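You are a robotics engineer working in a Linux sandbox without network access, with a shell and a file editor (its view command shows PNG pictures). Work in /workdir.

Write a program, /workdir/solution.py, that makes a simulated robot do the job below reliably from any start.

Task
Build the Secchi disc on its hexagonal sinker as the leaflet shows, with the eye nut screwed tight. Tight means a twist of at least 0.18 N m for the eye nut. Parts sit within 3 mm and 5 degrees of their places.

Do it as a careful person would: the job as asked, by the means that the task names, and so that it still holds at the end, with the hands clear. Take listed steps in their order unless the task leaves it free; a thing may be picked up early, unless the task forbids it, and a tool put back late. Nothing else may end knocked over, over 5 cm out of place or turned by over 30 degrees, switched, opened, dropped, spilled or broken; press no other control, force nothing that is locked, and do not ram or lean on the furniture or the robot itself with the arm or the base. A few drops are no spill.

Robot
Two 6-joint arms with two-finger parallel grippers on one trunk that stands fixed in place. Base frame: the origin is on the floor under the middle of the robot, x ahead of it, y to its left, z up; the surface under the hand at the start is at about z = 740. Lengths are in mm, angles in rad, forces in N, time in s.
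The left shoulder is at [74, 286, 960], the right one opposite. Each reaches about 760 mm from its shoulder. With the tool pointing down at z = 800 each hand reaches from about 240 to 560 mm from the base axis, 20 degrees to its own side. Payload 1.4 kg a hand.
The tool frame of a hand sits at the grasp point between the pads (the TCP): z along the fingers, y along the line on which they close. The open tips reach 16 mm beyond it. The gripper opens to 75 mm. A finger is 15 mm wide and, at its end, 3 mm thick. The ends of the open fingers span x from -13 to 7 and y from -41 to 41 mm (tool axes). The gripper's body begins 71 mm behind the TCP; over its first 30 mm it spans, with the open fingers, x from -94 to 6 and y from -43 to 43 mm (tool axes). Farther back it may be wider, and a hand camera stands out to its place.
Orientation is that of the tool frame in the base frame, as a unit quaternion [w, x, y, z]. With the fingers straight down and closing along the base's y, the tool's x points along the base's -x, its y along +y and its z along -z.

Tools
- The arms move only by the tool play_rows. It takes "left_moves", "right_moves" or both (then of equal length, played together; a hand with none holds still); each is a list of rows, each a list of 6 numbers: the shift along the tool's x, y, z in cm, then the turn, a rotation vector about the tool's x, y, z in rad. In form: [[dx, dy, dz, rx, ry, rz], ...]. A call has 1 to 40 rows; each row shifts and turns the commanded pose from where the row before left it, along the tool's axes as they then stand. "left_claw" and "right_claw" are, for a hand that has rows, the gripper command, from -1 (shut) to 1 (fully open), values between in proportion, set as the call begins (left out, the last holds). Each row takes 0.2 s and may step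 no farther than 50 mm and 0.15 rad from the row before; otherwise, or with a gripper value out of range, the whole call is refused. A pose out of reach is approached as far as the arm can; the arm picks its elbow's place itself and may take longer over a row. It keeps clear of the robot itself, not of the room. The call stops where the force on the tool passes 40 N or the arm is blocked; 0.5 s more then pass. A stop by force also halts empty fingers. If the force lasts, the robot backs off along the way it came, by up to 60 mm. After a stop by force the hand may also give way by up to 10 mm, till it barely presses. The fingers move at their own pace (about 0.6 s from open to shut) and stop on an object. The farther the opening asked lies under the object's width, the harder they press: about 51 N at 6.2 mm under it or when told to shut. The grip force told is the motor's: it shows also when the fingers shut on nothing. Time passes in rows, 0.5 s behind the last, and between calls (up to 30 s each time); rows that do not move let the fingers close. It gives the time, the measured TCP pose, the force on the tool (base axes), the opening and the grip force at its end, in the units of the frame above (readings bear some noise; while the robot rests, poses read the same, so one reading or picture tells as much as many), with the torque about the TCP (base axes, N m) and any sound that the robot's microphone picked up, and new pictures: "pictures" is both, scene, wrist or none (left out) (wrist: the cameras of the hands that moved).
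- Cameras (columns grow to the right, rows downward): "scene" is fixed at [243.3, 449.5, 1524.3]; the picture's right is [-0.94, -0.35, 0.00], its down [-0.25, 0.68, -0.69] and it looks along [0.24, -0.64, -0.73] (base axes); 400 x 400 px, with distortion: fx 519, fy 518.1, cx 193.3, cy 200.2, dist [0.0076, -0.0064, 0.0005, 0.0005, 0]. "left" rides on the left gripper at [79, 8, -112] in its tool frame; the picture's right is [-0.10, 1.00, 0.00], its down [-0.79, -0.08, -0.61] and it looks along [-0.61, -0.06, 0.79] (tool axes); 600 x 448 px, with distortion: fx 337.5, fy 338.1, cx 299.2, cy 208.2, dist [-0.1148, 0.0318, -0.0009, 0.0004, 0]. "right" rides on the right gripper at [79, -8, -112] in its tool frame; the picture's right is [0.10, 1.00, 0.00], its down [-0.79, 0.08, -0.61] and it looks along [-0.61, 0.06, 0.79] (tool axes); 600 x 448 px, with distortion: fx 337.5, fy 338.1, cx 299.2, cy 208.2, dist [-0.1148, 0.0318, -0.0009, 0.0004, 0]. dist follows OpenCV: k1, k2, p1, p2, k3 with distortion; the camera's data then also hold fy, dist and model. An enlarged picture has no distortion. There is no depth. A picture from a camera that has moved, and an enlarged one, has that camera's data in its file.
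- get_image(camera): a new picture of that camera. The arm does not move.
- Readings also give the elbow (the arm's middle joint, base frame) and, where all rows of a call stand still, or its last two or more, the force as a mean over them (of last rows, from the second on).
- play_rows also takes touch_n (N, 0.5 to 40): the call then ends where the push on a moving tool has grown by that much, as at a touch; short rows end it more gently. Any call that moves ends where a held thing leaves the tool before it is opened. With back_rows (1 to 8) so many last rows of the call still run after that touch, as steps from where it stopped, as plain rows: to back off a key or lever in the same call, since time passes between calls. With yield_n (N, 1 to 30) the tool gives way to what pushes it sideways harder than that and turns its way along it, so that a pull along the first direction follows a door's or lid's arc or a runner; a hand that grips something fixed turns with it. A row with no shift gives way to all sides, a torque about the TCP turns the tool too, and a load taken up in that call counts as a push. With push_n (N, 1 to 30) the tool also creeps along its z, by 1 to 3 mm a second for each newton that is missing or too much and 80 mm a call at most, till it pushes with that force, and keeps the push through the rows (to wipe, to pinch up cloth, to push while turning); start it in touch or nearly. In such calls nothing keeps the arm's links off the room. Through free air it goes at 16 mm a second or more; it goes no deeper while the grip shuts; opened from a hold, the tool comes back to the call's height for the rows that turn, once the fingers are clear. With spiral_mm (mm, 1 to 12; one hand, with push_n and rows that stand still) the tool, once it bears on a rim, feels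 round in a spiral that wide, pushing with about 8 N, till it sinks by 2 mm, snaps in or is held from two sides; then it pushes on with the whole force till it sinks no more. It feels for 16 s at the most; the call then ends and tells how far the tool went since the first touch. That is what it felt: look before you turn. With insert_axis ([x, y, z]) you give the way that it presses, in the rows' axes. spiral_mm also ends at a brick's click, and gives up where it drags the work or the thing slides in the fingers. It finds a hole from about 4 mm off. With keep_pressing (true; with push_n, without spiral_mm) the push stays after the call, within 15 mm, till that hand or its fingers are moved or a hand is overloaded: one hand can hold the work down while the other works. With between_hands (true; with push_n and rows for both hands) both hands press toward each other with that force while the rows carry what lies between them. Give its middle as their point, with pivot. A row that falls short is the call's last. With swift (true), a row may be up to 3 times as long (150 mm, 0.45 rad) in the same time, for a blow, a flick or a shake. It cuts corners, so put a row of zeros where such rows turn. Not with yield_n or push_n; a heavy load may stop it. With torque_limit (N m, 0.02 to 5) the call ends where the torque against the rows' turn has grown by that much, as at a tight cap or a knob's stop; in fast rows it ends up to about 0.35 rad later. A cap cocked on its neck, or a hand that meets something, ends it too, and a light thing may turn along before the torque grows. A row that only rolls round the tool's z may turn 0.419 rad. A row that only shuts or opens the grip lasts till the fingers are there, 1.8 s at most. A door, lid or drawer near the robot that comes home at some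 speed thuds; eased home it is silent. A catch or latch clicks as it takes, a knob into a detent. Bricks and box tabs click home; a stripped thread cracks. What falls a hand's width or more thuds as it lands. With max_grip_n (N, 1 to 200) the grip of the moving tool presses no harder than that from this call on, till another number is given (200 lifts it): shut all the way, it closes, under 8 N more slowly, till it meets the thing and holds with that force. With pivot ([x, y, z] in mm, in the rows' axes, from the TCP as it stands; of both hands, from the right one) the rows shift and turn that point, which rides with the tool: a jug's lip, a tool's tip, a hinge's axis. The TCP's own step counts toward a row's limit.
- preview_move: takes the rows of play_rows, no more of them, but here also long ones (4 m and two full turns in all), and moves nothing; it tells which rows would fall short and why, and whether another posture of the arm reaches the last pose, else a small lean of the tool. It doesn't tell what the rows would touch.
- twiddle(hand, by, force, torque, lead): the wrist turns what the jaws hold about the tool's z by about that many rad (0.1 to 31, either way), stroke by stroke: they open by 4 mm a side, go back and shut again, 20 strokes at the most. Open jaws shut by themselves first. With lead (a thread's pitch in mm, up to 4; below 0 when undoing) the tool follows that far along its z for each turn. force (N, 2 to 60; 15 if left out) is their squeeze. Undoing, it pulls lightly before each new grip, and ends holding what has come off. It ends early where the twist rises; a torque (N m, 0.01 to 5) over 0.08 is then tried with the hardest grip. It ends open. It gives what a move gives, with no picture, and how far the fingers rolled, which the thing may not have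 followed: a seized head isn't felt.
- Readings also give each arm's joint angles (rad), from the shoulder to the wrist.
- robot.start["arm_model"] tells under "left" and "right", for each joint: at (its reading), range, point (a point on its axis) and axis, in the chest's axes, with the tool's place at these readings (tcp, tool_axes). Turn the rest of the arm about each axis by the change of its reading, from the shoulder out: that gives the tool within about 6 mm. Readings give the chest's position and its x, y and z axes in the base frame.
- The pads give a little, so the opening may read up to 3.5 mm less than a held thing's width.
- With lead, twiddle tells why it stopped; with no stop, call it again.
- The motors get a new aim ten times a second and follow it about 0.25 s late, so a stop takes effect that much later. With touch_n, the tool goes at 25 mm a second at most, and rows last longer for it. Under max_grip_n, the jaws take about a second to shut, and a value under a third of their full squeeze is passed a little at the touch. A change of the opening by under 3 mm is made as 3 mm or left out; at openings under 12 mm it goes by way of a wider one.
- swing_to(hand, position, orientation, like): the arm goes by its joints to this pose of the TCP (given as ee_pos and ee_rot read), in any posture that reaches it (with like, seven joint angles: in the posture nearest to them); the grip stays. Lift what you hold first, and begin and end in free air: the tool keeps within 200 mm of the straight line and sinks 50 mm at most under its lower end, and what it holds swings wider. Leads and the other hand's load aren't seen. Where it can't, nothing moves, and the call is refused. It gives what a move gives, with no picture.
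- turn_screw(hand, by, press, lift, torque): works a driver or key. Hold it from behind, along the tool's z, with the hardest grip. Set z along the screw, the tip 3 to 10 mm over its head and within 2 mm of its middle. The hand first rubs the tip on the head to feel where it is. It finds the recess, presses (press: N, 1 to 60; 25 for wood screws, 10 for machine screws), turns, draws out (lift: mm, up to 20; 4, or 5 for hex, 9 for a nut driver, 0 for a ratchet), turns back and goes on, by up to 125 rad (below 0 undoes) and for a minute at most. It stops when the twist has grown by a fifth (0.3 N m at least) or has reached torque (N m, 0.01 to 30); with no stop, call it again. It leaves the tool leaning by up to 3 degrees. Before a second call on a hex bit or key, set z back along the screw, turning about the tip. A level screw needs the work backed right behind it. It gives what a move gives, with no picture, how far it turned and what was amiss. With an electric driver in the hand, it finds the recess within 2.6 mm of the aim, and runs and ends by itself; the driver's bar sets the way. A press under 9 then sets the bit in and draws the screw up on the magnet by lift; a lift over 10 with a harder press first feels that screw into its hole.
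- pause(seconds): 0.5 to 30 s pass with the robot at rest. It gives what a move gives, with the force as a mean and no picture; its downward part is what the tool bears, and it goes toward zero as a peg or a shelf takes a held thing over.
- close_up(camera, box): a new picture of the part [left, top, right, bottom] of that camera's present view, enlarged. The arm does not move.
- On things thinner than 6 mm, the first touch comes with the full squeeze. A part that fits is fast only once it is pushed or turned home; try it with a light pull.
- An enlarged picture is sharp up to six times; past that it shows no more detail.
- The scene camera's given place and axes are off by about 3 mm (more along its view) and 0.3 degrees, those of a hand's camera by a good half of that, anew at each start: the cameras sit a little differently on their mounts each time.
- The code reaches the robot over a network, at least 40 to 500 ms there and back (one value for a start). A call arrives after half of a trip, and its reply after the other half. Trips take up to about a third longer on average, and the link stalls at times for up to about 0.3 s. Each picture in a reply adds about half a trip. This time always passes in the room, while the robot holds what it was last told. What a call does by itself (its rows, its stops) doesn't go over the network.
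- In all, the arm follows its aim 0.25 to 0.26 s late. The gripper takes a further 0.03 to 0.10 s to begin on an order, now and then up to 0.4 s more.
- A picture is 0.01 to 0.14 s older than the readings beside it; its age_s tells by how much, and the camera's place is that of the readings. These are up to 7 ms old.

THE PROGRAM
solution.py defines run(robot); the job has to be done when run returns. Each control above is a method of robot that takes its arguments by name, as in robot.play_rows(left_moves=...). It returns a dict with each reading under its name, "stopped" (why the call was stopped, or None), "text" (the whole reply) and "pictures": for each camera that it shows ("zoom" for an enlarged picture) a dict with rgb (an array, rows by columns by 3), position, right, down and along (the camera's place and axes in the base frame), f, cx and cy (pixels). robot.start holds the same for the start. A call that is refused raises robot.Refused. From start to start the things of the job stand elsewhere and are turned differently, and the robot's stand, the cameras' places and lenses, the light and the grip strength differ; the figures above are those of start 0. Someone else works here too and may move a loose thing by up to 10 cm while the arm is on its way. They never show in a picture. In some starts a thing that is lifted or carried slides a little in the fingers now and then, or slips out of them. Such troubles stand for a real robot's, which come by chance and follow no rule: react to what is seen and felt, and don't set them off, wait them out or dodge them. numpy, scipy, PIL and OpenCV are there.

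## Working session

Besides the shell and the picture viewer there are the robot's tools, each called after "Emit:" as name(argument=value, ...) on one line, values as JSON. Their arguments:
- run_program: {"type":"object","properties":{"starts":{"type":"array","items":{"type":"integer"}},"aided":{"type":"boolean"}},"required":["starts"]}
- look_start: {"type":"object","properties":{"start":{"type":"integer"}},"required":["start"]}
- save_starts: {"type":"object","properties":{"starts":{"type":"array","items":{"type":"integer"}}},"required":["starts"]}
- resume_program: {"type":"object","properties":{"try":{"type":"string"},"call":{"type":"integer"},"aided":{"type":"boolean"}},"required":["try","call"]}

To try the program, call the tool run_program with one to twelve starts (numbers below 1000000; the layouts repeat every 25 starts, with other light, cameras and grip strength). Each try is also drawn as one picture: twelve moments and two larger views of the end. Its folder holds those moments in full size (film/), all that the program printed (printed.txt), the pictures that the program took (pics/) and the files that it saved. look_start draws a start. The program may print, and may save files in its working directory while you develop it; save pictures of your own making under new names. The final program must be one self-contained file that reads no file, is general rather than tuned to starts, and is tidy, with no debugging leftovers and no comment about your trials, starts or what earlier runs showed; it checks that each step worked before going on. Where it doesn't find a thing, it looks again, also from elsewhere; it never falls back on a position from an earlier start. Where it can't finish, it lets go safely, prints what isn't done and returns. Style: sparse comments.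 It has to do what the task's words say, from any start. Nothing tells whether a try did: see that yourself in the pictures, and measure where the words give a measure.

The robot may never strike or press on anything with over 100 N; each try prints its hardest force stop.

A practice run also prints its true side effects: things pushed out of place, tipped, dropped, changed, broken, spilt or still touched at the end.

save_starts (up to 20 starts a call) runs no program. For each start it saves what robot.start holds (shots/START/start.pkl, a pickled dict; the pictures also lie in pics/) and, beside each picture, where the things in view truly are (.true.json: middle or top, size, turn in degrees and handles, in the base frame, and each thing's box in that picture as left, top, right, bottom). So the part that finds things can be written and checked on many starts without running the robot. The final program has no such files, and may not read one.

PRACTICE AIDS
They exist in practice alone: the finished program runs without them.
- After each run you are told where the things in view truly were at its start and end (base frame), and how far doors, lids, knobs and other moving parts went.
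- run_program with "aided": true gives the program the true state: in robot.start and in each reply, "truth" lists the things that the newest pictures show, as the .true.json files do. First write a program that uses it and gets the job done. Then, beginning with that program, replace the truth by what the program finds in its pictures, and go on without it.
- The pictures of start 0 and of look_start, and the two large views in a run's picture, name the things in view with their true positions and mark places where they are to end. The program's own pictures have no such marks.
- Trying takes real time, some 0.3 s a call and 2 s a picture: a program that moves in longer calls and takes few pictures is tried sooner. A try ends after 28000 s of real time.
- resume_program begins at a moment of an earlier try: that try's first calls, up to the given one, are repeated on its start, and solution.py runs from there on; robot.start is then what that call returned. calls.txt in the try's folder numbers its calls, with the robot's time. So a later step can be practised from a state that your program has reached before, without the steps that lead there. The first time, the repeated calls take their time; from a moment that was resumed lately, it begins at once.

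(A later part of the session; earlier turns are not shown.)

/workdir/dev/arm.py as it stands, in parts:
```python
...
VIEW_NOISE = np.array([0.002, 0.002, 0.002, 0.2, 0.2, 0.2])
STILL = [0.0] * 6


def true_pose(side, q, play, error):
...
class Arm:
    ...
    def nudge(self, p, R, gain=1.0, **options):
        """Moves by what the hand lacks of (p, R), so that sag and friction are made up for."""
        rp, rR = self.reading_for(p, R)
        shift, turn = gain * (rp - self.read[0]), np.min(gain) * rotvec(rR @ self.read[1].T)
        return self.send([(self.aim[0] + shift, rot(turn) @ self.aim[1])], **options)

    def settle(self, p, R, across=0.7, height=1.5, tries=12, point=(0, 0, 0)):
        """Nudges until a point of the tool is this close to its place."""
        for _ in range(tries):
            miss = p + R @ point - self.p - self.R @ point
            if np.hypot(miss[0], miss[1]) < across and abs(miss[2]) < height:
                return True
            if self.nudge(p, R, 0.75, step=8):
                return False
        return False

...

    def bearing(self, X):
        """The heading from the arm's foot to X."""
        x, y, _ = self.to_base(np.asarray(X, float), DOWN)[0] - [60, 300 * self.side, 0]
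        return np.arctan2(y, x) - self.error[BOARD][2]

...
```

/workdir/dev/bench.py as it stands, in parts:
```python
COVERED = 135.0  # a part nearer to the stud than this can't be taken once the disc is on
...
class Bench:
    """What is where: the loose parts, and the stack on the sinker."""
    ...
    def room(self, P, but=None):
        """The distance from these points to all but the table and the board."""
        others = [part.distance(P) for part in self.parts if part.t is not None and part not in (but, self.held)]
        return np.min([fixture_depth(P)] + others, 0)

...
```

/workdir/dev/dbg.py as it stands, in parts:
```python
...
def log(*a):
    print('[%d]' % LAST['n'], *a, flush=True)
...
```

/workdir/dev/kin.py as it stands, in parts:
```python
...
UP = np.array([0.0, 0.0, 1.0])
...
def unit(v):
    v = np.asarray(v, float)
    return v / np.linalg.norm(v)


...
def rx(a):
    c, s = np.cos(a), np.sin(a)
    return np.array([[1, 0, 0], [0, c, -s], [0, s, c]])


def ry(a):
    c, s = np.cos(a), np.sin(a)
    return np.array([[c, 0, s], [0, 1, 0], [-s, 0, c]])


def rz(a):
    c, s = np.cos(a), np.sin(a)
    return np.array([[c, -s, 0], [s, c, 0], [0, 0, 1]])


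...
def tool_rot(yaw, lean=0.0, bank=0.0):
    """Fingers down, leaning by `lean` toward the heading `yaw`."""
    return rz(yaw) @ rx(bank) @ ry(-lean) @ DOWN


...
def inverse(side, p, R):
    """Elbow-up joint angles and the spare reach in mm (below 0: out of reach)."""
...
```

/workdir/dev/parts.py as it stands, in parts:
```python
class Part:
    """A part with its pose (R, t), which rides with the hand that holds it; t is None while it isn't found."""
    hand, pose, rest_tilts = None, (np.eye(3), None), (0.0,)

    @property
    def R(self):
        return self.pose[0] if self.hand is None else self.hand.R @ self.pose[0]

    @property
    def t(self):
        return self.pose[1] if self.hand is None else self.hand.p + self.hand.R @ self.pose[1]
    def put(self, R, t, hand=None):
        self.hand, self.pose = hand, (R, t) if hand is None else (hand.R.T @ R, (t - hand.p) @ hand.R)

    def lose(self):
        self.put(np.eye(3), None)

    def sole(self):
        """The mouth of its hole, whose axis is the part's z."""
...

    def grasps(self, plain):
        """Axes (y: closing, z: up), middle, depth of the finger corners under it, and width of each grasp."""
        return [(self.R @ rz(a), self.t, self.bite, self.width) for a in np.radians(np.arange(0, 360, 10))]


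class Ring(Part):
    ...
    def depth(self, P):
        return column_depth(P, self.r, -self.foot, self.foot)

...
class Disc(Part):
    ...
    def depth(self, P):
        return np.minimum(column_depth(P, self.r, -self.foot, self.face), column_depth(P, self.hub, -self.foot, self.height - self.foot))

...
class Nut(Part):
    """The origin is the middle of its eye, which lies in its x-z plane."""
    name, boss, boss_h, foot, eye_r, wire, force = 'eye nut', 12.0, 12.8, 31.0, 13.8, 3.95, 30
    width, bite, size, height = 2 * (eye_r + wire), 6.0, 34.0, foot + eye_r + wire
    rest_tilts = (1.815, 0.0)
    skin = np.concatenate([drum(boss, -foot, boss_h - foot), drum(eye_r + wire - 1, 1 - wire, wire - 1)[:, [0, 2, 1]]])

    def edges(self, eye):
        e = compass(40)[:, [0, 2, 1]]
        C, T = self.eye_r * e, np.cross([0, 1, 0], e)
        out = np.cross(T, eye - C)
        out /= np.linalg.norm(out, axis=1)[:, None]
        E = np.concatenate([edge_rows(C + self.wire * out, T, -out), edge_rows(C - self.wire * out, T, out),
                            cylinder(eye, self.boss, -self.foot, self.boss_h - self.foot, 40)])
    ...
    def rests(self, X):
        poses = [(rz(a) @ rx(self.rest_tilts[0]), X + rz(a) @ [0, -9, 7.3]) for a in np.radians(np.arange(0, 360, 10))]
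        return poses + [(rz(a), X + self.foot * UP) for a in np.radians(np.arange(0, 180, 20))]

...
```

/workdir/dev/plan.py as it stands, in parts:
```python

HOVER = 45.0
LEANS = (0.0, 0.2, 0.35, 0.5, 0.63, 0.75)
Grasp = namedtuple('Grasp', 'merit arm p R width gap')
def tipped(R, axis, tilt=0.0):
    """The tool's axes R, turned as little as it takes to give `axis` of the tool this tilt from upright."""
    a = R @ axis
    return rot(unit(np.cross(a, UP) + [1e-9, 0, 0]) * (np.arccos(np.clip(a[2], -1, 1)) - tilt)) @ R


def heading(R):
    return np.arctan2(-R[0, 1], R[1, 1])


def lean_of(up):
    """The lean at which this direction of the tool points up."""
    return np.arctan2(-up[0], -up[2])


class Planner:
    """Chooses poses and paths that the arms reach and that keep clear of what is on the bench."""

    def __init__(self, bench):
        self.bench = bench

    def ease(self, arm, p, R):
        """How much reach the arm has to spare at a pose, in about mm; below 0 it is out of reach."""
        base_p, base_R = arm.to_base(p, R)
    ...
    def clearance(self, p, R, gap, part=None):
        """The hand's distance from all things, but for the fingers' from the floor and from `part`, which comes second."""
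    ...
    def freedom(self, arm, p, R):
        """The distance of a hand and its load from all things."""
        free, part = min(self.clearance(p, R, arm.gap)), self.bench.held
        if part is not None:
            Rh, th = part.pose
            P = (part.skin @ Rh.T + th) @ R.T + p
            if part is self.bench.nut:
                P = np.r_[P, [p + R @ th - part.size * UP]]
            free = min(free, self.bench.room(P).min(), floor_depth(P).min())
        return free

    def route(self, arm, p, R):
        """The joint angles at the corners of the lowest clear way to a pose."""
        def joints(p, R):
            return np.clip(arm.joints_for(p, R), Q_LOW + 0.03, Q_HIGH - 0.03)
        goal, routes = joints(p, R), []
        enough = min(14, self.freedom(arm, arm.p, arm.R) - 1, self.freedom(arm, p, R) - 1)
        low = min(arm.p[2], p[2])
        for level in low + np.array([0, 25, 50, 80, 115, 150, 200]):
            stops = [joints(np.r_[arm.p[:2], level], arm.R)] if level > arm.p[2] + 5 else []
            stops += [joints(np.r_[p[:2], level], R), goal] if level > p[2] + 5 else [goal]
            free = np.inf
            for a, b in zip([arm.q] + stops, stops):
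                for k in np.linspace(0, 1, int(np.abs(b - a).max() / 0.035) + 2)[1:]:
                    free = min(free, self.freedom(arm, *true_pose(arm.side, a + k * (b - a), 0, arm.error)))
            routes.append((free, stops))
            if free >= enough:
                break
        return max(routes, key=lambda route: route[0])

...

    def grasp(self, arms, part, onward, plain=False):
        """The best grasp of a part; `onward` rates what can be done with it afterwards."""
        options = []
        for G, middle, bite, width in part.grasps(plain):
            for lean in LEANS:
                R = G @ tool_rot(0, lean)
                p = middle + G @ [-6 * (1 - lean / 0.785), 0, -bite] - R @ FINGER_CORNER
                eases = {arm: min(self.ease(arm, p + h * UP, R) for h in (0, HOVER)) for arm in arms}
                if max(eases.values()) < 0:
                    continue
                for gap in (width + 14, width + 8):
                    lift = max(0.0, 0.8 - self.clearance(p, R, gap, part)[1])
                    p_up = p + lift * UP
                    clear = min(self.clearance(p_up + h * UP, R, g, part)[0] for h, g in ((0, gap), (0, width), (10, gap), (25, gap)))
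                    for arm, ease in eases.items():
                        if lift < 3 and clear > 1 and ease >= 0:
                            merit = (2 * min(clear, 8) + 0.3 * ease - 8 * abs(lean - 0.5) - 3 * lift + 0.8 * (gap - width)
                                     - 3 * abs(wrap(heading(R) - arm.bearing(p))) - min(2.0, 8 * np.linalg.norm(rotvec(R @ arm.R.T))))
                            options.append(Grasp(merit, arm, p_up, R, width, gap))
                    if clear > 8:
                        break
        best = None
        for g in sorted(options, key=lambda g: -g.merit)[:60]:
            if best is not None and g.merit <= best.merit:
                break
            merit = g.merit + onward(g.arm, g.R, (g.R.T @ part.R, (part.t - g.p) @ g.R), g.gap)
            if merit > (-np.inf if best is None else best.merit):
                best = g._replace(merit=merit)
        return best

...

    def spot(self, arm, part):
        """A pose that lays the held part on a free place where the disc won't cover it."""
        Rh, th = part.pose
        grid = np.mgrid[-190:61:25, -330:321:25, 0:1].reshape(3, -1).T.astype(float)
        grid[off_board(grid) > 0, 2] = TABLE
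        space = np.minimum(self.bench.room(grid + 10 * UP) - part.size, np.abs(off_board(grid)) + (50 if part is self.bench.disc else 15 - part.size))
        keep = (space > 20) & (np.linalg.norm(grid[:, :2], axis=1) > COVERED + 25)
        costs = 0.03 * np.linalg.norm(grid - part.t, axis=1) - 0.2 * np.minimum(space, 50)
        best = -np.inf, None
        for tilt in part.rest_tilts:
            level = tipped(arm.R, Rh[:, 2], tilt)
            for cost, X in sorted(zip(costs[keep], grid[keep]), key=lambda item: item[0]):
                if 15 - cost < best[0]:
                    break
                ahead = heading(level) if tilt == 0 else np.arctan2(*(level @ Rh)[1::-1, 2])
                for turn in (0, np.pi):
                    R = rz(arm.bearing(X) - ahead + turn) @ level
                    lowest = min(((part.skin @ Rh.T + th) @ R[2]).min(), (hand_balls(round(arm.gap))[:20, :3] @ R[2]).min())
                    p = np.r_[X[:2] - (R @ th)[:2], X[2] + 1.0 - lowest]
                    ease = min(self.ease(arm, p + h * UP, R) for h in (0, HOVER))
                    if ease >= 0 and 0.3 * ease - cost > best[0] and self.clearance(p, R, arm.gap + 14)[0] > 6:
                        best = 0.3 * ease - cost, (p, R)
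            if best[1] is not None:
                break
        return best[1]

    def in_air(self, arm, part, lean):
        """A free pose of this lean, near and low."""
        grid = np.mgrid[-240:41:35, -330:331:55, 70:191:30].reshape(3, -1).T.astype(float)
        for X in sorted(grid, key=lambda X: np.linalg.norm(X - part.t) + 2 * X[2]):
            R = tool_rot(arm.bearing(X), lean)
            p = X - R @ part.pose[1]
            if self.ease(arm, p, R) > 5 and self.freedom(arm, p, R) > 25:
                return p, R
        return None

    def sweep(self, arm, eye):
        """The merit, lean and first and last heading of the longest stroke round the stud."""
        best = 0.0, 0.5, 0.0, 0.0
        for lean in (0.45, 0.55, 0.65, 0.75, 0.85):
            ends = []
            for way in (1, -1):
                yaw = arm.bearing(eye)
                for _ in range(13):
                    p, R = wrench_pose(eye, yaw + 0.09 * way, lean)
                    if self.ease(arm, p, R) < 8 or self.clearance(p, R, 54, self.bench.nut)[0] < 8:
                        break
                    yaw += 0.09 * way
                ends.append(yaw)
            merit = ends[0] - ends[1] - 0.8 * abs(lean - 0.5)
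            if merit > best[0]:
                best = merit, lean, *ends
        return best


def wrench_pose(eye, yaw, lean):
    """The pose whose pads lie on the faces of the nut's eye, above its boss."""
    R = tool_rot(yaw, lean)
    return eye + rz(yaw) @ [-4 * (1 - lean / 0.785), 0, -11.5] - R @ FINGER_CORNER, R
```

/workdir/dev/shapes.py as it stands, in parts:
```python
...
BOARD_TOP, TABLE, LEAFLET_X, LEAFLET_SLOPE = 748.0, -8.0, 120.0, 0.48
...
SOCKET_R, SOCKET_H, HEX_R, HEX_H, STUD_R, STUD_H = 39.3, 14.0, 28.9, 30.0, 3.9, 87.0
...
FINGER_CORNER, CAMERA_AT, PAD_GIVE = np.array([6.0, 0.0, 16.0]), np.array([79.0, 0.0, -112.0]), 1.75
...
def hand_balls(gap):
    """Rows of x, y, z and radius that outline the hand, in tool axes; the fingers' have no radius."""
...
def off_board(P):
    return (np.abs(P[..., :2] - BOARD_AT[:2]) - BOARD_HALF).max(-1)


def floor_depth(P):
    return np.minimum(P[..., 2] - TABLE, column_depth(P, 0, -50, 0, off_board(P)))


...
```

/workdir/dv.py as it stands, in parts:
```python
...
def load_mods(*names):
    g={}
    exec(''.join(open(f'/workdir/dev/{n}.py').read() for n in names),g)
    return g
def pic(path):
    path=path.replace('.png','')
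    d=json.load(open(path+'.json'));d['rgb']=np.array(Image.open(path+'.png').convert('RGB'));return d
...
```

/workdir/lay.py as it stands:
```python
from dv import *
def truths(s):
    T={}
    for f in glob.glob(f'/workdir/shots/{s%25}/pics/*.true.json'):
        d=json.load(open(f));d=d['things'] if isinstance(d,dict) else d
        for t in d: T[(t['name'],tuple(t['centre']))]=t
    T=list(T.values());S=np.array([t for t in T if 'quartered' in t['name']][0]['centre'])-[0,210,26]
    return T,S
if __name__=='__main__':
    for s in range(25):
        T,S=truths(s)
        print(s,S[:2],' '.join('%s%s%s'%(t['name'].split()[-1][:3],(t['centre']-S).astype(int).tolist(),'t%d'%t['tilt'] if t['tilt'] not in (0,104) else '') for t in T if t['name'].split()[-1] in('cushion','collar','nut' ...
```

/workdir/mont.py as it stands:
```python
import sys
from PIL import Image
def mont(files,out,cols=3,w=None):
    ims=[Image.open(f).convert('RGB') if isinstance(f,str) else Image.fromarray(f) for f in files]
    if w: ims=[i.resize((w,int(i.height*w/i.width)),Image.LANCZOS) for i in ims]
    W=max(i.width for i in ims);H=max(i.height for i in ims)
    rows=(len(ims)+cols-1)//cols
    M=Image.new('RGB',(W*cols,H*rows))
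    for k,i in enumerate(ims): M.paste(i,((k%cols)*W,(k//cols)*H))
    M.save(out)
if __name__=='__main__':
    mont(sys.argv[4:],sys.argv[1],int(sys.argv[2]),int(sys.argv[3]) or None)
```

```bash
cd /workdir && grep  '\] \(down\|try\)' runs/018_start125/printed.txt | cut -c1-150 | sed -n '1,45p'; echo; awk -F'[][]' '$2>=412 && $2<=432' runs/018_start125/printed.txt | cut -c1-170;  awk -F'[][]' '$2>=700 && $2<=720' runs/018_start125/printed.txt | cut -c1-170
```

```text
[51] down [ 0.03  0.46 90.99] [ 1.64 -0.23  2.02] [ 0.6  0.5 -0.3] 2.6 30.9
[52] down [ 0.74 -0.23 90.48] [ 1.1  -0.18  0.09] [2.2 0.5 0.4] 4.6 30.9
[53] down [ 0.52 -0.07 87.99] [ 0.98 -0.26  0.16] [-4.9 -2.9  0.2] 4.6 30.9
[54] down [ 0.17  0.12 87.88] [ 0.88  0.03 -2.16] [0.2 0.9 1.3] 7.0 30.9
[55] down [ 0.25  0.13 87.58] [ 0.73 -0.04 -4.29] [0.5 0.1 2.7] 9.2 30.9
[56] down [ 0.26  0.11 87.18] [ 0.77 -0.5  -6.33] [-7.  -2.9  1.5] 11.3 30.9
[57] down [ 0.3   0.1  87.18] [ 0.5  -0.31 -8.76] [-2.4 -1.4  4. ] 13.8 30.9
[58] down [ 0.16  0.42 87.06] [  0.2    0.06 -11.09] [-3.8 -1.3  4.5] 16.2 30.9
[59] try (0, 0) [-0.12  1.04 87.08]
[65] down [-2.34 -1.04 88.53] [ 1.82 -0.03  3.49] [2.8 0.5 0.2] 1.3 30.9
[66] down [-1.62 -0.31 88.37] [ 1.61 -0.66  1.23] [4.7 2.1 0.1] 3.6 30.9
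[67] down [-1.55 -0.35 88.36] [ 1.32 -0.31 -1.2 ] [-3.7 -1.3  0. ] 6.1 30.9
[68] down [-1.72 -0.2  85.97] [ 1.37 -0.58 -1.33] [-1.6 -0.1 -0.2] 6.2 30.9
[69] down [-0.83  0.12 84.69] [ 0.45 -0.95 -2.55] [ 1.   0.  -0.6] 7.5 30.9
[70] down [-1.56 -0.21 82.18] [ 0.46 -0.47 -2.23] [ 0.3 -0.3  1. ] 7.1 30.9
[71] try (-1.8, 0) [-1.44 -0.01 82.19]
[72] down [-1.04  0.19 75.34] [ 0.05 -1.46 -2.41] [-0.2 -0.8  0.8] 0.2 30.9
[73] down [-1.08  0.03 68.61] [-0.42 -1.5  -2.69] [5.2 1.6 0.7] 0.4 30.9
[74] down [-0.8  -0.69 62.31] [-1.03 -1.1  -3.38] [6.4 2.6 0.4] 1.1 30.9
[75] down [-1.18  0.01 55.07] [-0.93 -2.29 -3.13] [0.9 0.2 4. ] 0.9 30.9
[76] down [-1.46 -0.17 48.66] [-0.7  -3.01 -3.68] [-1.7 -1.3  1. ] 1.5 30.9
[77] down [-1.29 -0.39 41.79] [-1.16 -2.54 -3.8 ] [0.6 0.1 0.3] 1.6 30.9
[78] down [-1.23 -0.51 34.47] [-1.55 -2.09 -3.45] [1.4 0.6 3.3] 1.3 30.9
[79] down [-1.31 -0.41 31.52] [-1.95 -1.74 -3.98] [-1.2  0.   1.1] 1.8 30.9
[141] down [-0.32  0.25 90.92] [ 9.58  4.93 10.69] [ 2.9  0.9 -0.2] 0.9 27.3
[142] down [ 1.02  1.1  89.  ] [ 8.77  3.27 10.11] [ 0.1 -0.2 -1.7] 1.5 27.3
[143] down [ 2.19  1.14 89.17] [7.14 2.71 7.54] [-0.4  0.6 -0.8] 4.1 27.3
[144] down [ 2.74  1.34 88.99] [5.8  1.05 5.33] [-5.8 -1.8 -2. ] 6.4 27.3
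[145] down [ 3.13  0.91 89.02] [3.83 1.15 2.94] [-2.1 -0.2  0.5] 9.0 27.3
[146] down [ 2.82  1.02 88.8 ] [2.44 0.6  0.78] [-0.7  0.6  2.8] 11.3 27.3
[147] down [ 2.9   1.03 88.89] [ 0.76  0.2  -1.7 ] [ 1.1 -0.4  1.9] 13.8 27.3
[148] down [ 2.71  1.23 88.6 ] [-0.32 -1.27 -3.79] [ 0.3 -0.3  4.9] 16.1 27.3
[149] try (0, 0) [ 3.08  0.78 88.3 ]
[161] down [-1.29 -1.09 90.37] [10.42  2.74 11.79] [ 0.5 -0.1 -1.7] 2.9 27.3
[162] down [-0.12 -0.7  89.06] [ 9.09  2.83 10.65] [ 0.4 -0.1 -1.2] 4.1 27.3
[163] down [ 0.47 -0.19 88.77] [7.79 2.42 8.51] [-2.5 -0.3 -0.9] 6.4 27.3
[164] down [ 1.01 -0.07 88.29] [6.44 1.45 6.58] [-3.  -0.9 -1.3] 8.4 27.3
[165] down [ 1.29  0.02 87.97] [4.93 0.53 4.47] [-7.5 -3.2  0.7] 10.5 27.3
[166] down [ 1.89  0.25 88.2 ] [2.5  0.85 1.85] [-0.2 -0.1  2.1] 13.3 27.3
[167] down [ 1.76  0.23 88.32] [ 1.07 -0.38 -0.65] [ 1.  -0.8  2.9] 15.9 27.3
[168] try (-1.8, 0) [ 1.84 -0.09 88.61]
[180] down [ 3.41  1.98 91.09] [ 8.95  2.9  10.28] [ 0.1 -0.1 -1.5] 3.0 27.3
[181] down [ 2.61  1.75 88.98] [8.49 3.06 9.95] [ 0.1  0.1 -0.5] 3.4 27.3
[182] down [ 3.74  1.61 88.7 ] [6.76 2.97 7.83] [-7.1 -1.1 -1. ] 5.6 27.3
[183] down [ 3.96  1.71 88.92] [5.45 2.31 5.23] [-5.  -0.9 -1.4] 8.3 27.3

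[412] held disc 0.85 [ 1.32  0.98 12.36] [-0.46 -0.   -0.89] 26.5 [  0.83   0.57 104.72] ERR [ 55.8 807.6   2.2] yaw -90.0 tilt 0
[414] cal right 0 0.0 [0.03 0.05 0.11] [-0.83  0.44  0.05] [1.02 1.3  0.61] 1.0 16
[415] held disc 0.81 [ 1.53  0.64 12.05] [-0.47 -0.   -0.88] 26.5 [  0.15  -0.13 103.49] ERR [ 55.2 806.9   2. ] yaw -90.0 tilt 0
[416] down [ 0.69 -0.47 89.36] [4.52 2.99 3.98] [ 1.3  0.9 -0.7] 0.9 26.5
[417] down [ 0.18  0.04 87.86] [4.83 2.26 3.01] [ 1.7  0.5 -0.5] 1.9 26.5
[418] down [-0.53  0.44 85.8 ] [5.4  1.71 2.54] [ 1.2 -0.8 -0.7] 2.3 26.5
[419] down [-0.88  0.23 82.46] [5.81 2.2  3.33] [ 0.5  1.1 -1.4] 1.5 26.5
[420] held disc 0.82 [ 1.35  0.68 12.08] [-0.47 -0.   -0.89] 26.5 [-0.73  0.37 95.01] ERR [ 55.3 806.4   1.5] yaw -90.0 tilt 1
[420] try (0, 0) [-0.8   0.41 82.51]
[421] down [-0.51  0.26 75.38] [5.94 2.38 3.42] [-0.8 -0.1 -1.2] 0.0 26.5
[422] down [-0.84  0.18 67.74] [6.51 2.52 4.04] [-0.4 -0.9 -0.3] 0.0 26.5
[423] down [-0.06  0.52 60.6 ] [6.33 2.06 4.16] [ 2.2  0.2 -1.5] 0.0 26.5
[424] down [-0.09  0.54 54.27] [6.4  1.98 3.51] [ 4.9  1.3 -1.5] 0.7 26.5
[425] down [-0.73 -0.1  45.91] [7.09 2.46 4.86] [-7.6 -1.8 -1.7] 0.0 26.5
[426] down [-0.12  0.22 40.25] [6.94 2.12 3.61] [ 0.7  0.  -1.4] 1.3 26.5
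[427] down [ 0.12 -0.6  39.87] [6.72 2.94 2.51] [ 6.6  1.2 -0.3] 2.4 26.5
[428] down [-0.21 -0.12 39.25] [7.02 2.55 1.64] [-0.1  0.   0.6] 3.3 26.5
[429] held disc 0.84 [ 1.19  0.47 11.9 ] [-0.46 -0.01 -0.89] 26.5 [-0.01 -0.15 51.99] ERR [ 56.  805.8   1.5] yaw -90.0 tilt 0
[432] travel right [-86.23 -27.84 215.23] 35.3 1
[701] cal right 0 0.0 [ 0.    0.08 -0.02] [ 0.14  0.02 -0.08] [0.51 0.84 0.42] 0.62 231
[702] held eye nut 0.92 [0.72 0.29 9.49] [-0.45  0.01 -0.89] 34.8 [ -0.6    0.25 121.77] ERR [ 55.4 805.2   1.3] yaw -72.0 tilt 2
[703] down [ 0.24  0.35 90.78] [ 2.97 -0.54  2.63] [ 0.6  1.3 -0.6] 2.5 34.8
[704] down [-0.61  0.36 88.24] [ 3.59 -0.54  2.66] [-8.1 -1.8 -1.9] 2.5 34.8
[705] down [ 0.41  0.08 88.04] [2.72 0.57 0.36] [6.9 1.9 0.4] 4.8 34.8
[706] down [ 0.77  0.11 87.14] [ 2.11  0.73 -1.24] [-2.  -0.5  0.8] 6.4 34.8
[707] down [ 0.2  -0.14 84.83] [ 2.34  0.61 -1.43] [6.  1.  1.3] 6.6 34.8
[708] down [ 0.09 -0.05 84.21] [ 2.12  1.03 -3.15] [-0.2 -0.5  1.8] 8.3 34.8
[709] down [ 0.2  -0.1  84.23] [ 2.05  1.02 -4.87] [1.1 0.5 3.1] 10.0 34.8
[710] down [ 0.06  0.27 84.12] [ 2.04  0.93 -6.49] [1.  0.6 3.3] 11.6 34.8
[711] down [ 0.38 -0.1  83.94] [ 1.79  1.12 -7.92] [0.7 0.1 5.1] 13.1 34.8
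[712] down [ 0.36  0.3  84.03] [ 1.61  0.93 -9.49] [0.7 0.1 4.6] 14.7 34.8
[713] held eye nut 0.94 [0.55 0.26 9.7 ] [-0.48 -0.   -0.88] 34.8 [  0.51   0.24 114.92] ERR [ 55.3 805.2   0.4] yaw -72.0 tilt 3
[713] try (0, 0) [-0.39  0.26 83.93]
[716] travel right [-40.42 -12.93 213.83] 28.3 1
[718] cal right 0 0.0 [-0.11  0.08 -0.  ] [ 0.3  -0.79 -0.16] [0.69 0.92 0.56] 0.68 356
[719] measure eye nut 0.93 145 [ -0.99   0.22 114.56] [-0.01  0.    1.  ] 108.1 ERR [ 55.1 805.2   1.1] yaw -72.0 tilt 0
[719] STEP ['cushion', 'disc', 'cushion', 'collar', 'eye nut'] board [550.0, 700.0, 859.0] -90.0 cpu 35
[719] sweep right (np.float64(2.3), 0.45, np.float64(1.4810496152249755), np.float64(-0.8589503847750245))
[720] travel right [ -3.11  -1.   165.08] 24.8 1
```

```bash
cd /workdir && awk -F'[][]' '$2>=851' runs/018_start125/printed.txt | cut -c1-170; awk -F'[][]' '$2>=720' runs/018_start124/printed.txt | cut -c1-170; head -30 runs/018_start124/calls.txt | cut -c1-200; tail -5 runs/018_start124/calls.txt | cut -c1-200
```

```text
[851] stroke 11 7.5 0.0 ERR [0.  0.  7.1] yaw 85.0 tilt 0
[852] turn 1.08 0.09 7.5 [6.5 1.6 0.4] [ 1.47 -1.73  0.23]
[853] turn 0.68 0.08 7.5 [ 2.5  1.3 -0.4] [ 1.88 -2.16 -0.21]
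[854] turn 0.28 0.1 7.5 [ 1.7  1.1 -0.4] [ 2.32 -3.14 -0.07]
[855] turn -0.12 0.15 7.5 [ 2.8  0.3 -0.2] [ 1.48 -2.75  0.04]
[856] turn -0.52 0.09 7.5 [ 3.9  1.7 -0.3] [ 2.01 -5.21  0.41]
[857] turn -0.86 0.04 7.5 [-7.3 -3.4 -0.5] [ 1.83 -5.61 -0.15]
[860] cal right 0 0.05 [ 0.09  0.03 -0.11] [-0.16 -0.38  0.6 ] [1.76 1.93 0.56] 0.74 249
[863] stroke 12 7.8 0.01 ERR [0.  0.  8.1] yaw -94.0 tilt 0
[864] turn 1.08 0.34 11.4 [3.  0.6 0.1] [ 0.86 -1.65 -0.28]
[866] tighten 1.06 0.6 7.3 [ 3.9  0.4 -0.4]
[869] travel right [-247.46 -276.28  234.  ] 29.1 1
[870] END True
[720] stroke 11 7.3 0.01 ERR [-0.   0.   7.4] yaw -80.0 tilt 0
[721] turn 1.34 0.07 7.3 [4.1 0.7 1.5] [-0.49 -0.51  2.03]
[722] turn 0.94 0.09 7.3 [ 0.3 -2.1  2.6] [-0.37  0.16  1.73]
[723] turn 0.54 0.07 7.3 [2.2 1.1 0.3] [-0.04  0.22  1.94]
[724] turn 0.14 0.11 7.3 [ 0.3 -0.7  1. ] [-0.32 -0.27  1.64]
[725] turn -0.26 0.07 7.3 [-7.5 -8.2 -1. ] [ 0.02 -0.29  1.32]
[726] turn -0.6 0.07 7.3 [-4.  -5.4  0.1] [-0.07 -0.48  1.09]
[729] cal right 0 0.05 [0.03 0.02 0.  ] [-0.11 -0.01 -0.55] [1.82 1.93 0.59] 0.57 267
[729] cal right 1 0.05 [ 0.04  0.03 -0.  ] [-0.13 -0.   -0.56] [1.82 1.93 0.59] 0.56 267
[729] cal right 1 1.0 [0.04 0.02 0.01] [-0.11 -0.04 -0.53] [30.05 30.05  0.59] 0.57 266
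[737] stroke 12 8.0 0.08 ERR [-0.   0.   8.4] yaw 102.0 tilt 0
[738] turn 1.34 0.31 8.4 [ 3.9  0.8 -0.2] [-0.51  2.27 -1.13]
[740] tighten 1.32 0.56 7.3 [4.1 0.5 0.1]
[743] travel right [-245.38 -410.46  234.09] 23.9 1
[744] END True
1 5.2 s play_rows
2 9.2 s play_rows
3 13.3 s play_rows
4 13.5 s get_image
5 16.4 s get_image
6 16.8 s close_up
7 17.2 s close_up
8 17.5 s close_up
9 17.9 s close_up
10 21.3 s play_rows
11 21.5 s get_image
12 26.3 s play_rows
13 30.5 s play_rows
14 30.7 s get_image
15 33.5 s get_image
16 36.6 s play_rows
17 36.8 s get_image
18 39.1 s play_rows
19 43.2 s play_rows
20 43.4 s get_image
21 43.8 s close_up
22 46.0 s play_rows
23 47.0 s play_rows
24 47.9 s play_rows
25 48.1 s get_image
26 48.4 s close_up
27 49.7 s play_rows
28 50.6 s play_rows
29 51.5 s play_rows
30 52.4 s play_rows
740 972.2 s play_rows
741 973.2 s play_rows
742 975.5 s play_rows
743 978.0 s play_rows
744 982.6 s play_rows
```

```bash
cd /workdir
cat dv.py; cat > t1.py <<'E'
from dv import *
g=load_mods('kin','cam','fit','shapes','parts','arm','bench','plan');globals().update(g)
class A:
    def __init__(s,side,S): s.side=side; s.S=np.r_[S,748]
    def to_base(s,p,R): return p+s.S,R
    def reading_for(s,p,R,n=0): return s.to_base(p,R)
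    def bearing(s,X): d=s.S+X-[60,300*s.side,0]; return np.arctan2(d[1],d[0])
B=Bench();B.disc.put(np.eye(3),np.array([0,0,51.]));P=Planner(B)
for S in [(492,-120),(492,-70),(492,-20),(492,30),(492,80),(542,-120),(542,-70),(542,30),(592,-20)]:
  for lean in (-1.06,1.2):
    o=[]
    for side in(-1,1):
        a=A(side,S);best=(-99,0,0,0)
        for h in np.radians(np.arange(-180,180,4)):
            R=tool_rot(a.bearing(np.zeros(3))+h,lean)
            ps=[z*UP-R@[0,0,10.5] for z in(134,110)]
            e=min(P.ease(a,p,R) for p in ps)
            c=P.clearance(ps[1],R,48)[0]
            if c>3 and e>best[0]: best=(e,np.degrees(h),c,np.degrees(inverse(side,*a.to_base(ps[1],R))[0]).astype(int))
        o.append('%s e%.0f h%.0f c%.0f %s'%('RL'[side>0],*best))
    print(S,lean,o)
E
python3 t1.py
```

```text
import json,pickle,glob,os,sys,numpy as np,cv2
from PIL import Image
np.set_printoptions(precision=2,suppress=True,linewidth=170)
def load_mods(*names):
    g={}
    exec(''.join(open(f'/workdir/dev/{n}.py').read() for n in names),g)
    return g
def pic(path):
    path=path.replace('.png','')
    d=json.load(open(path+'.json'));d['rgb']=np.array(Image.open(path+'.png').convert('RGB'));return d
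def dots(img,uv,col=(255,0,255),k=1,r=1):
    for u,v in np.reshape(uv,(-1,2)):
        if np.isfinite(u) and abs(u)<1e4 and abs(v)<1e4: cv2.circle(img,(int(round(((u+.5)*k-.5)*16)),int(round(((v+.5)*k-.5)*16))),int(r*16),col,-1,cv2.LINE_AA,4)
    return img
def big(img,k): return cv2.resize(img,None,fx=k,fy=k,interpolation=cv2.INTER_CUBIC)
def grid(img,k=2,step=50):
    I=big(img,k)
    for x in range(0,img.shape[1],step):
        cv2.line(I,(x*k,0),(x*k,8),(255,255,0));cv2.putText(I,str(x),(x*k+2,18),0,.4,(255,255,0))
    for y in range(0,img.shape[0],step):
        cv2.line(I,(0,y*k),(8,y*k),(255,255,0));cv2.putText(I,str(y),(10,y*k+4),0,.4,(255,255,0))
    return I
from mont import mont
(492, -120) -1.06 ['R e50 h-116 c25 [ 0 47 94 30 29 98]', 'L e-4 h-116 c25 [  60   78   33   52  149 -108]']
(492, -120) 1.2 ['R e50 h-72 c25 [ 41  47  79  54 158  91]', 'L e50 h-52 c25 [ 31  55  71   6  32 -37]']
(492, -70) -1.06 ['R e50 h-116 c25 [  7  50  88  31  29 100]', 'L e26 h116 c25 [ 22  66  57  41  30 106]']
(492, -70) 1.2 ['R e50 h-72 c25 [ 45  51  71  55 158  89]', 'L e50 h-56 c25 [ 26  50  78   9  28 -45]']
(492, -20) -1.06 ['R e50 h-116 c25 [ 13  55  80  33  29 102]', 'L e45 h-116 c25 [  55   59   71   36  149 -104]']
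(492, -20) 1.2 ['R e50 h-68 c25 [ 49  51  73  42 158  75]', 'L e50 h-64 c25 [ 20  51  74  29  23 -63]']
(492, 30) -1.06 ['R e43 h-116 c25 [ 18  60  69  37  30 104]', 'L e50 h-116 c25 [  52   54   82   33  150 -101]']
(492, 30) 1.2 ['R e50 h-64 c25 [ 52  52  71  30 156  63]', 'L e50 h-68 c25 [ 15  50  75  41  21 -76]']
(492, 80) -1.06 ['R e20 h116 c25 [  58   68   54   42  149 -106]', 'L e50 h-116 c25 [ 48  50  89  31 150 -99]']
(492, 80) 1.2 ['R e50 h-56 c25 [ 55  52  75  10 151  44]', 'L e50 h-72 c25 [  9  50  73  55  21 -89]']
(542, -120) -1.06 ['R e50 h-116 c25 [  0  55  80  33  29 102]', 'L e-17 h120 c25 [ 25  88  13  53  32 117]']
(542, -120) 1.2 ['R e50 h-68 c25 [ 37  51  73  42 158  75]', 'L e50 h-40 c25 [ 30  56  71  -6  44 -23]']
(542, -70) -1.06 ['R e46 h-116 c25 [  6  58  73  35  30 103]', 'L e-8 h-116 c25 [  54   81   26   55  149 -108]']
(542, -70) 1.2 ['R e50 h-64 c25 [ 41  50  75  29 156  63]', 'L e50 h-48 c25 [ 25  53  74   0  35 -32]']
(542, 30) -1.06 ['R e13 h-116 c25 [ 17  70  48  45  30 107]', 'L e40 h116 c25 [ 10  62  65  38  30 105]']
(542, 30) 1.2 ['R e50 h-56 c25 [ 48  54  72  12 151  44]', 'L e50 h-60 c25 [ 14  50  77  18  25 -53]']
(592, -20) -1.06 ['R e-2 h-116 c25 [ 10  77  35  51  30 108]', 'L e-11 h120 c25 [ 15  76  37  42  32 117]']
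(592, -20) 1.2 ['R e50 h-52 c25 [ 40  54  71   5 147  37]', 'L e50 h-44 c25 [ 19  54  74  -4  39 -27]']
```

```bash
cd /workdir && cat > t2.py <<'E'
exec(open('t1.py').read().split('for S in')[0])
for S in [(492,-120),(492,-20),(492,30),(542,-70),(542,30),(592,-20)]:
  for side in(-1,1):
    a=A(side,S);o=[];eye=np.array([0,0,108.])
    for lean in (.35,.45,.55,.65,.75,.85,.95,1.05,1.15,1.25):
        ends=[]
        for way in(1,-1):
            y=0
            while y<2.2:
                p,R=wrench_pose(eye,a.bearing(eye)+way*(y+.02),lean)
                if P.ease(a,p,R)<3 or P.clearance(p,R,54)[0]<8: break
                y+=.02
            ends.append(np.degrees(y))
        o.append('%.2f:%d'%(lean,sum(ends)))
    print(S,'RL'[side>0],*o)
E
python3 t2.py
```

```text
(492, -120) R 0.35:220 0.45:208 0.55:197 0.65:190 0.75:183 0.85:178 0.95:171 1.05:167 1.15:162 1.25:155
(492, -120) L 0.35:0 0.45:0 0.55:0 0.65:68 0.75:91 0.85:105 0.95:114 1.05:119 1.15:126 1.25:128
(492, -20) R 0.35:142 0.45:153 0.55:155 0.65:158 0.75:158 0.85:158 0.95:158 1.05:155 1.15:155 1.25:153
(492, -20) L 0.35:68 0.45:114 0.55:130 0.65:139 0.75:142 0.85:146 0.95:146 1.05:146 1.15:146 1.25:146
(492, 30) R 0.35:34 0.45:103 0.55:123 0.65:132 0.75:139 0.85:142 0.95:144 1.05:144 1.15:144 1.25:144
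(492, 30) L 0.35:155 0.45:160 0.55:162 0.65:162 0.75:162 0.85:162 0.95:160 1.05:158 1.15:155 1.25:153
(542, -70) R 0.35:82 0.45:121 0.55:135 0.65:142 0.75:146 0.85:146 0.95:148 1.05:148 1.15:148 1.25:146
(542, -70) L 0.35:0 0.45:0 0.55:0 0.65:59 0.75:87 0.85:100 0.95:110 1.05:116 1.15:123 1.25:128
(542, 30) R 0.35:0 0.45:0 0.55:61 0.65:91 0.75:107 0.85:116 0.95:123 1.05:128 1.15:132 1.25:135
(542, 30) L 0.35:0 0.45:84 0.55:112 0.65:126 0.75:132 0.85:137 0.95:139 1.05:142 1.15:142 1.25:142
(592, -20) R 0.35:0 0.45:0 0.55:0 0.65:71 0.75:93 0.85:105 0.95:114 1.05:121 1.15:126 1.25:128
(592, -20) L 0.35:0 0.45:0 0.55:0 0.65:29 0.75:71 0.85:91 0.95:103 1.05:110 1.15:116 1.25:123
```

```bash
cd /workdir && cat > t3.py <<'E'
import numpy as np
a=np.radians(np.arange(0,360,2));C=13.8*np.stack([np.cos(a),np.sin(a)],1)
for lean in (.35,.45,.55,.65,.75,.85,.95,1.05,1.15):
    o=[]
    for s in np.arange(-6,15,1.):
        d=C-[s,-11.5]
        x=6+d@[-np.cos(lean),-np.sin(lean)];z=16+d@[np.sin(lean),-np.cos(lean)]
        ok=(x<5.5)&(z<15.5)&(x>-5.9-(14-z)*.86+.5)
        o.append((min(C[ok,0].max(),-C[ok,0].min()),s,C[ok,0].min(),C[ok,0].max()) if ok.any() else (0,s,0,0))
    s0=-4*(1-lean/.785)
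    print(lean,'best',np.round(max(o),1),'now %.1f'%s0,np.round(min(o,key=lambda k:abs(k[1]-s0)),1))
E
python3 t3.py
```

```text
0.35 best [ 10.6  -4.  -10.6  11.2] now -2.2 [ 9.2 -2.  -9.2 12.4]
0.45 best [ 10.9  -2.  -10.9  10.9] now -1.7 [ 10.9  -2.  -10.9  10.9]
0.55 best [ 10.6   1.  -10.6  11.4] now -1.2 [  9.6  -1.  -11.7   9.6]
0.65 best [ 11.2   3.  -11.2  11.4] now -0.7 [  7.7  -1.  -12.8   7.7]
0.75 best [ 11.4   5.  -11.7  11.4] now -0.2 [  6.    0.  -13.3   6. ]
0.85 best [ 12.    8.  -12.   13.8] now 0.3 [  3.8   0.  -13.7   3.8]
0.95 best [ 12.8   9.  -12.8  13.8] now 0.8 [  2.4   1.  -13.8   2.4]
1.05 best [ 13.5  10.  -13.5  13.8] now 1.4 [ -0.5   1.  -13.8  -0.5]
1.15 best [ 13.8  11.  -13.8  13.8] now 1.9 [ -1.9   2.  -13.8  -1.9]
```

```bash
cd /workdir && mkdir -p old/dev2 && cp dev/*.py old/dev2/ && python3 - <<'E'
import re
def sub(f,a,b):
    s=open(f).read(); assert s.count(a)==1,(f,a,s.count(a)); open(f,'w').write(s.replace(a,b))
f='dev/arm.py'
s=open(f).read()
i=s.index('    def settle(self');j=s.index('    def bearing(self')
s=s[:i]+'''    def miss(self, p, R, point):
        """What a point of the tool lacks of its place at the pose (p, R)."""
        return p + R @ point - self.p - self.R @ point

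    def settle(self, p, R, across, height, point=FINGER_CORNER, tries=10):
        """Nudges until a point of the tool is this close to its place."""
        for _ in range(tries):
            x, y, z = self.miss(p, R, point)
            if (np.hypot(x, y) < across and abs(z) < height) or self.nudge(p, R, 0.75, step=8):
                break

    def lower(self, p, R, step, point=FINGER_CORNER):
        """Comes straight down on a pose in shrinking steps; stops where the hand sinks no more."""
        idle, above = 0.0, -self.miss(p, R, point)[2]
        while above > 0.7 and idle < 13 and self.gap > EMPTY:
            down, sideways = np.clip(0.7 * above, 1.3 + 0.15 * idle, step), 0.6 * (idle < 8)
            if self.nudge(p + (above - down) * UP, R, (sideways, sideways, 1), step=4):
                break
            expected, above = above - down, -self.miss(p, R, point)[2]
            idle = max(0.0, idle + above - expected)
            log('down', self.p + self.R @ point, self.aim[0] - self.read[0], self.force, round(idle, 1), self.gap)  # dbg

    def lift(self, height, step):
        """Goes straight up, however the arm sags under a load."""
        p, R = self.p + height * UP, self.R
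        for _ in range(int(height / step) + 5):
            if self.p[2] > p[2] - 6 or self.nudge(np.r_[p[:2], min(self.p[2] + step, p[2])], R, step=6):
                break

    def sag(self):
        """How far the joints lag behind their aims."""
        return inverse(self.side, *self.aim)[0] - self.q

'''+s[j:]
s=s.replace("STILL = [0.0] * 6\n","STILL = [0.0] * 6\nEMPTY = 4.5  # fingers that shut further than this hold nothing\n")
open(f,'w').write(s)

f='dev/parts.py'
sub(f,"hand, pose, rest_tilts = None, (np.eye(3), None), (0.0,)","hand, pose, last_seen = None, (np.eye(3), None), None")
sub(f,"""    def lose(self):
        self.put(np.eye(3), None)
""","""    def lose(self):
        self.last_seen = self.t
        self.put(np.eye(3), None)
""")
sub(f,"    def grasps(self, plain):\n        \"\"\"Axes","    def grasps(self):\n        \"\"\"Axes")
sub(f,"""    width, bite, size, height = 2 * (eye_r + wire), 6.0, 34.0, foot + eye_r + wire
    rest_tilts = (1.815, 0.0)
""","""    width, size, height, lying_tilt = 2 * (eye_r + wire), 34.0, foot + eye_r + wire, 1.815
""")
sub(f,"rx(self.rest_tilts[0])","rx(self.lying_tilt)")
s=open(f).read()
i=s.index("    def grasps(self, plain):")
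s=s[:i]+'''    def stands(self):
        return self.R[2, 2] > 0.9

    def grasps(self):
        """Across the eye; as it lies, also aslant and end to end."""
        holds = [(self.R @ ry(a)[:, 0], self.t, self.width) for a in ((0,) if self.stands() else (0, -0.3, 0.3, -0.6, 0.6))]
        if abs(self.R[2, 2]) < 0.5:
            holds.append((unit(self.R[:, 2] * [1, 1, 0]), self.t - 8 * self.R[:, 2] * [1, 1, 0], self.height + 1))
        out = []
        for y, middle, width in holds:
            z = unit(UP - y * y[2])
            out += [(np.stack([np.cross(s * y, z), s * y, z], 1), middle, 10 if self.stands() else 6, width) for s in (-1, 1)]
        return out
'''
open(f,'w').write(s)

f='dev/plan.py'
sub(f,'''def lean_of(up):
    """The lean at which this direction of the tool points up."""
    return np.arctan2(-up[0], -up[2])


''','''def wrench_pose(eye, yaw, lean):
    """The pose whose pads lie on the faces of the nut's eye, above its boss."""
    R = tool_rot(yaw, lean)
    return eye + rz(yaw) @ [20 * lean - 11, 0, -11.5] - R @ FINGER_CORNER, R


def standing_tilt(nut, R, hold):
    """The least tilt at which the nut, held like this, can be set on its foot with the hand clear of the table."""
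    (Rh, th), balls = hold, hand_balls(50)
    for tilt in np.arange(0, 0.37, 0.04):
        up = tipped(R, Rh[:, 2], tilt)[2]
        if (balls[:, :3] @ up - balls[:, 3]).min() - ((nut.skin @ Rh.T + th) @ up).min() > 11:
            return tilt
    return None


''')
s=open(f).read()
i=s.index("\n\ndef wrench_pose(eye, yaw, lean):",s.index('class Planner'))
s=s[:i].rstrip('\n')+'\n'
i=s.index("    def spot(self");j=s.index("    def sweep(self")
s=s[:i]+'''    def spot(self, arm, part):
        """A pose that sets the held part on a free place where the disc won't cover it; the nut on its foot, if that can be."""
        Rh, th = part.pose
        tilt = standing_tilt(part, arm.R, part.pose) if part is self.bench.nut else 0.0
        level = tipped(arm.R, Rh[:, 2], part.lying_tilt if tilt is None else tilt)
        lowest = min(((part.skin @ Rh.T + th) @ level[2]).min(), (hand_balls(round(arm.gap))[:20, :3] @ level[2]).min())
        grid = np.mgrid[-190:61:25, -380:321:25, 0:1].reshape(3, -1).T.astype(float)
        grid[off_board(grid) > 0, 2] = TABLE
        space = np.minimum(self.bench.room(grid + 10 * UP) - part.size, np.abs(off_board(grid)) + (50 if part is self.bench.disc else 15 - part.size))
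        costs = 0.03 * np.linalg.norm(grid - part.t, axis=1) + 0.2 * np.maximum(50 - space, 0)
        costs[(space < 20) | (np.linalg.norm(grid[:, :2], axis=1) < COVERED + 25)] = np.inf
        best = -np.inf, None
        for i in np.argsort(costs):
            for turn in (0, 0.5, -0.5, 1.0, -1.0, 1.4, -1.4, 1.7, -1.7, 1.9, -1.9):
                merit = -costs[i] - 2 * abs(turn)
                if merit <= best[0]:
                    break
                R = rz(arm.bearing(grid[i]) + turn - heading(level)) @ level
                p = np.r_[grid[i, :2] - (R @ th)[:2], grid[i, 2] - lowest]
                if tilt is None and not self.can_stand(arm, R @ Rh, p + R @ th):
                    merit -= 30
                if merit > best[0]:
                    ease = min(self.ease(arm, p + h * UP, R) for h in (0, HOVER))
                    merit += 0.3 * (min(ease, 35) - 35)
                    if ease >= 0 and merit > best[0] and self.clearance(p, R, arm.gap + 14)[0] > 8:
                        best = merit, (p, R)
        return best[1]

    def can_stand(self, arm, R, t):
        """Whether the nut, lying like this, can be taken with the lean that it takes to stand it up."""
        tool = tool_rot(np.arctan2(-R[1, 2], -R[0, 2]), 0.7)
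        p = t - tool @ [1.5, 0, 12]
        return self.ease(arm, p, tool) > 20 and self.clearance(p, tool, 50)[0] > 8

'''+s[j:]
s=s.replace("def grasp(self, arms, part, onward, plain=False):","def grasp(self, arms, part, onward):").replace("part.grasps(plain)","part.grasps()")
i=s.index("    def sweep(self")
s=s[:i]+'''    def sweep(self, arm, eye):
        """The merit, lean and first and last heading of the best stroke round the stud."""
        strokes = []
        for lean in np.arange(0.45, 1.2, 0.1):
            ends = []
            for way in (1, -1):
                yaw = arm.bearing(eye)
                for _ in range(30):
                    p, R = wrench_pose(eye, yaw + 0.04 * way, lean)
                    if self.ease(arm, p, R) < 3 or self.clearance(p, R, WRENCH_GAP, self.bench.nut)[0] < 8:
                        break
                    yaw += 0.04 * way
                ends.append(yaw)
            strokes.append((3 * min(ends[0] - ends[1], 2.3) - lean, lean, *ends))
        return max(strokes)
'''
s=s.replace("HOVER = 45.0\n","HOVER, WRENCH_GAP = 45.0, 54.0\n")
open(f,'w').write(s)
sub(f,'''            if part is self.bench.nut:
                P = np.r_[P, [p + R @ th - part.size * UP]]
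            free = min(free, self.bench.room(P).min(), floor_depth(P).min())
''','''            free = min(free, self.bench.room(P).min(), floor_depth(P).min(), part.depth(((STUD_H * UP - p) @ R - th) @ Rh))
''')
sub(f,"enough = min(14, self.freedom","enough = min(26 if self.bench.held is self.bench.disc else 14, self.freedom")
E
cat dev/plan.py | sed -n 1,50p
```

```text
HOVER, WRENCH_GAP = 45.0, 54.0
LEANS = (0.0, 0.2, 0.35, 0.5, 0.63, 0.75)
Grasp = namedtuple('Grasp', 'merit arm p R width gap')


def tipped(R, axis, tilt=0.0):
    """The tool's axes R, turned as little as it takes to give `axis` of the tool this tilt from upright."""
    a = R @ axis
    return rot(unit(np.cross(a, UP) + [1e-9, 0, 0]) * (np.arccos(np.clip(a[2], -1, 1)) - tilt)) @ R


def heading(R):
    return np.arctan2(-R[0, 1], R[1, 1])


def wrench_pose(eye, yaw, lean):
    """The pose whose pads lie on the faces of the nut's eye, above its boss."""
    R = tool_rot(yaw, lean)
    return eye + rz(yaw) @ [20 * lean - 11, 0, -11.5] - R @ FINGER_CORNER, R


def standing_tilt(nut, R, hold):
    """The least tilt at which the nut, held like this, can be set on its foot with the hand clear of the table."""
    (Rh, th), balls = hold, hand_balls(50)
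    for tilt in np.arange(0, 0.37, 0.04):
        up = tipped(R, Rh[:, 2], tilt)[2]
        if (balls[:, :3] @ up - balls[:, 3]).min() - ((nut.skin @ Rh.T + th) @ up).min() > 11:
            return tilt
    return None


class Planner:
    """Chooses poses and paths that the arms reach and that keep clear of what is on the bench."""

    def __init__(self, bench):
        self.bench = bench

    def ease(self, arm, p, R):
        """How much reach the arm has to spare at a pose, in about mm; below 0 it is out of reach."""
        base_p, base_R = arm.to_base(p, R)
        q, spare = inverse(arm.side, base_p, base_R)
        camera = base_p + base_R @ CAMERA_AT
        if spare < -25 or abs(q[5]) > 2.15 or (camera[2] < 1000 and camera[0] < 205):
            return -25.0
        q, spare = inverse(arm.side, *arm.reading_for(p, R, 2))
        return min(spare - 10, 250 * (np.minimum(q - Q_LOW, Q_HIGH - q).min() - 0.06), 50.0)

    def clearance(self, p, R, gap, part=None):
```

```bash
cd /workdir && cat > t4.py <<'E'
from lay import *
for s in (0,5,12,23):
    T,S=truths(s)
    for t in T:
        if t['name'].split()[-1] not in('cushion','collar','nut'): print(s,t['name'],(np.array(t.get('centre',t.get('top')))-S),t.get('size'),t.get('yaw'),t.get('tilt'),[k for k in t if k not in('name','centre','size','yaw','tilt','box')])
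E
python3 t4.py; python3 -c "
from dv import *
mont([pic('shots/%d/pics/000_scene'%s)['rgb'] for s in (0,5,12,23,8,17)],'m.png',3)" || ls shots/0/pics
```

```text
0 quartered disc [  0. 210.  26.] [200.0, 200.0, 20.0] -90.0 0 ['foot_top_z']
0 hexagonal sinker [ 0.  0. 43.] [50.0, 58.0, 87.0] -90.0 0 ['foot_top_z']
0 green work board [ 0. 50.  9.] [530.0, 210.0, 34.0] -90.0 0 ['foot_top_z']
0 secchi disc leaflet [206.   3. 135.] [420.0, 145.0, 287.0] -91.0 0 ['foot_top_z']
5 quartered disc [  0. 210.  26.] [200.0, 200.0, 20.0] -90.0 0 ['foot_top_z']
12 quartered disc [  0. 210.  26.] [200.0, 200.0, 20.0] -90.0 0 ['foot_top_z']
12 hexagonal sinker [ 0.  0. 43.] [50.0, 58.0, 87.0] -90.0 0 ['foot_top_z']
12 green work board [ 0. 50.  9.] [530.0, 210.0, 34.0] -90.0 0 ['foot_top_z']
12 secchi disc leaflet [203.  24. 135.] [420.0, 145.0, 287.0] -88.0 0 ['foot_top_z']
23 quartered disc [  0. 210.  26.] [200.0, 200.0, 20.0] -90.0 0 ['foot_top_z']
23 hexagonal sinker [ 0.  0. 43.] [50.0, 58.0, 87.0] -90.0 0 ['foot_top_z']
23 green work board [ 0. 50.  9.] [530.0, 210.0, 34.0] -90.0 0 ['foot_top_z']
```

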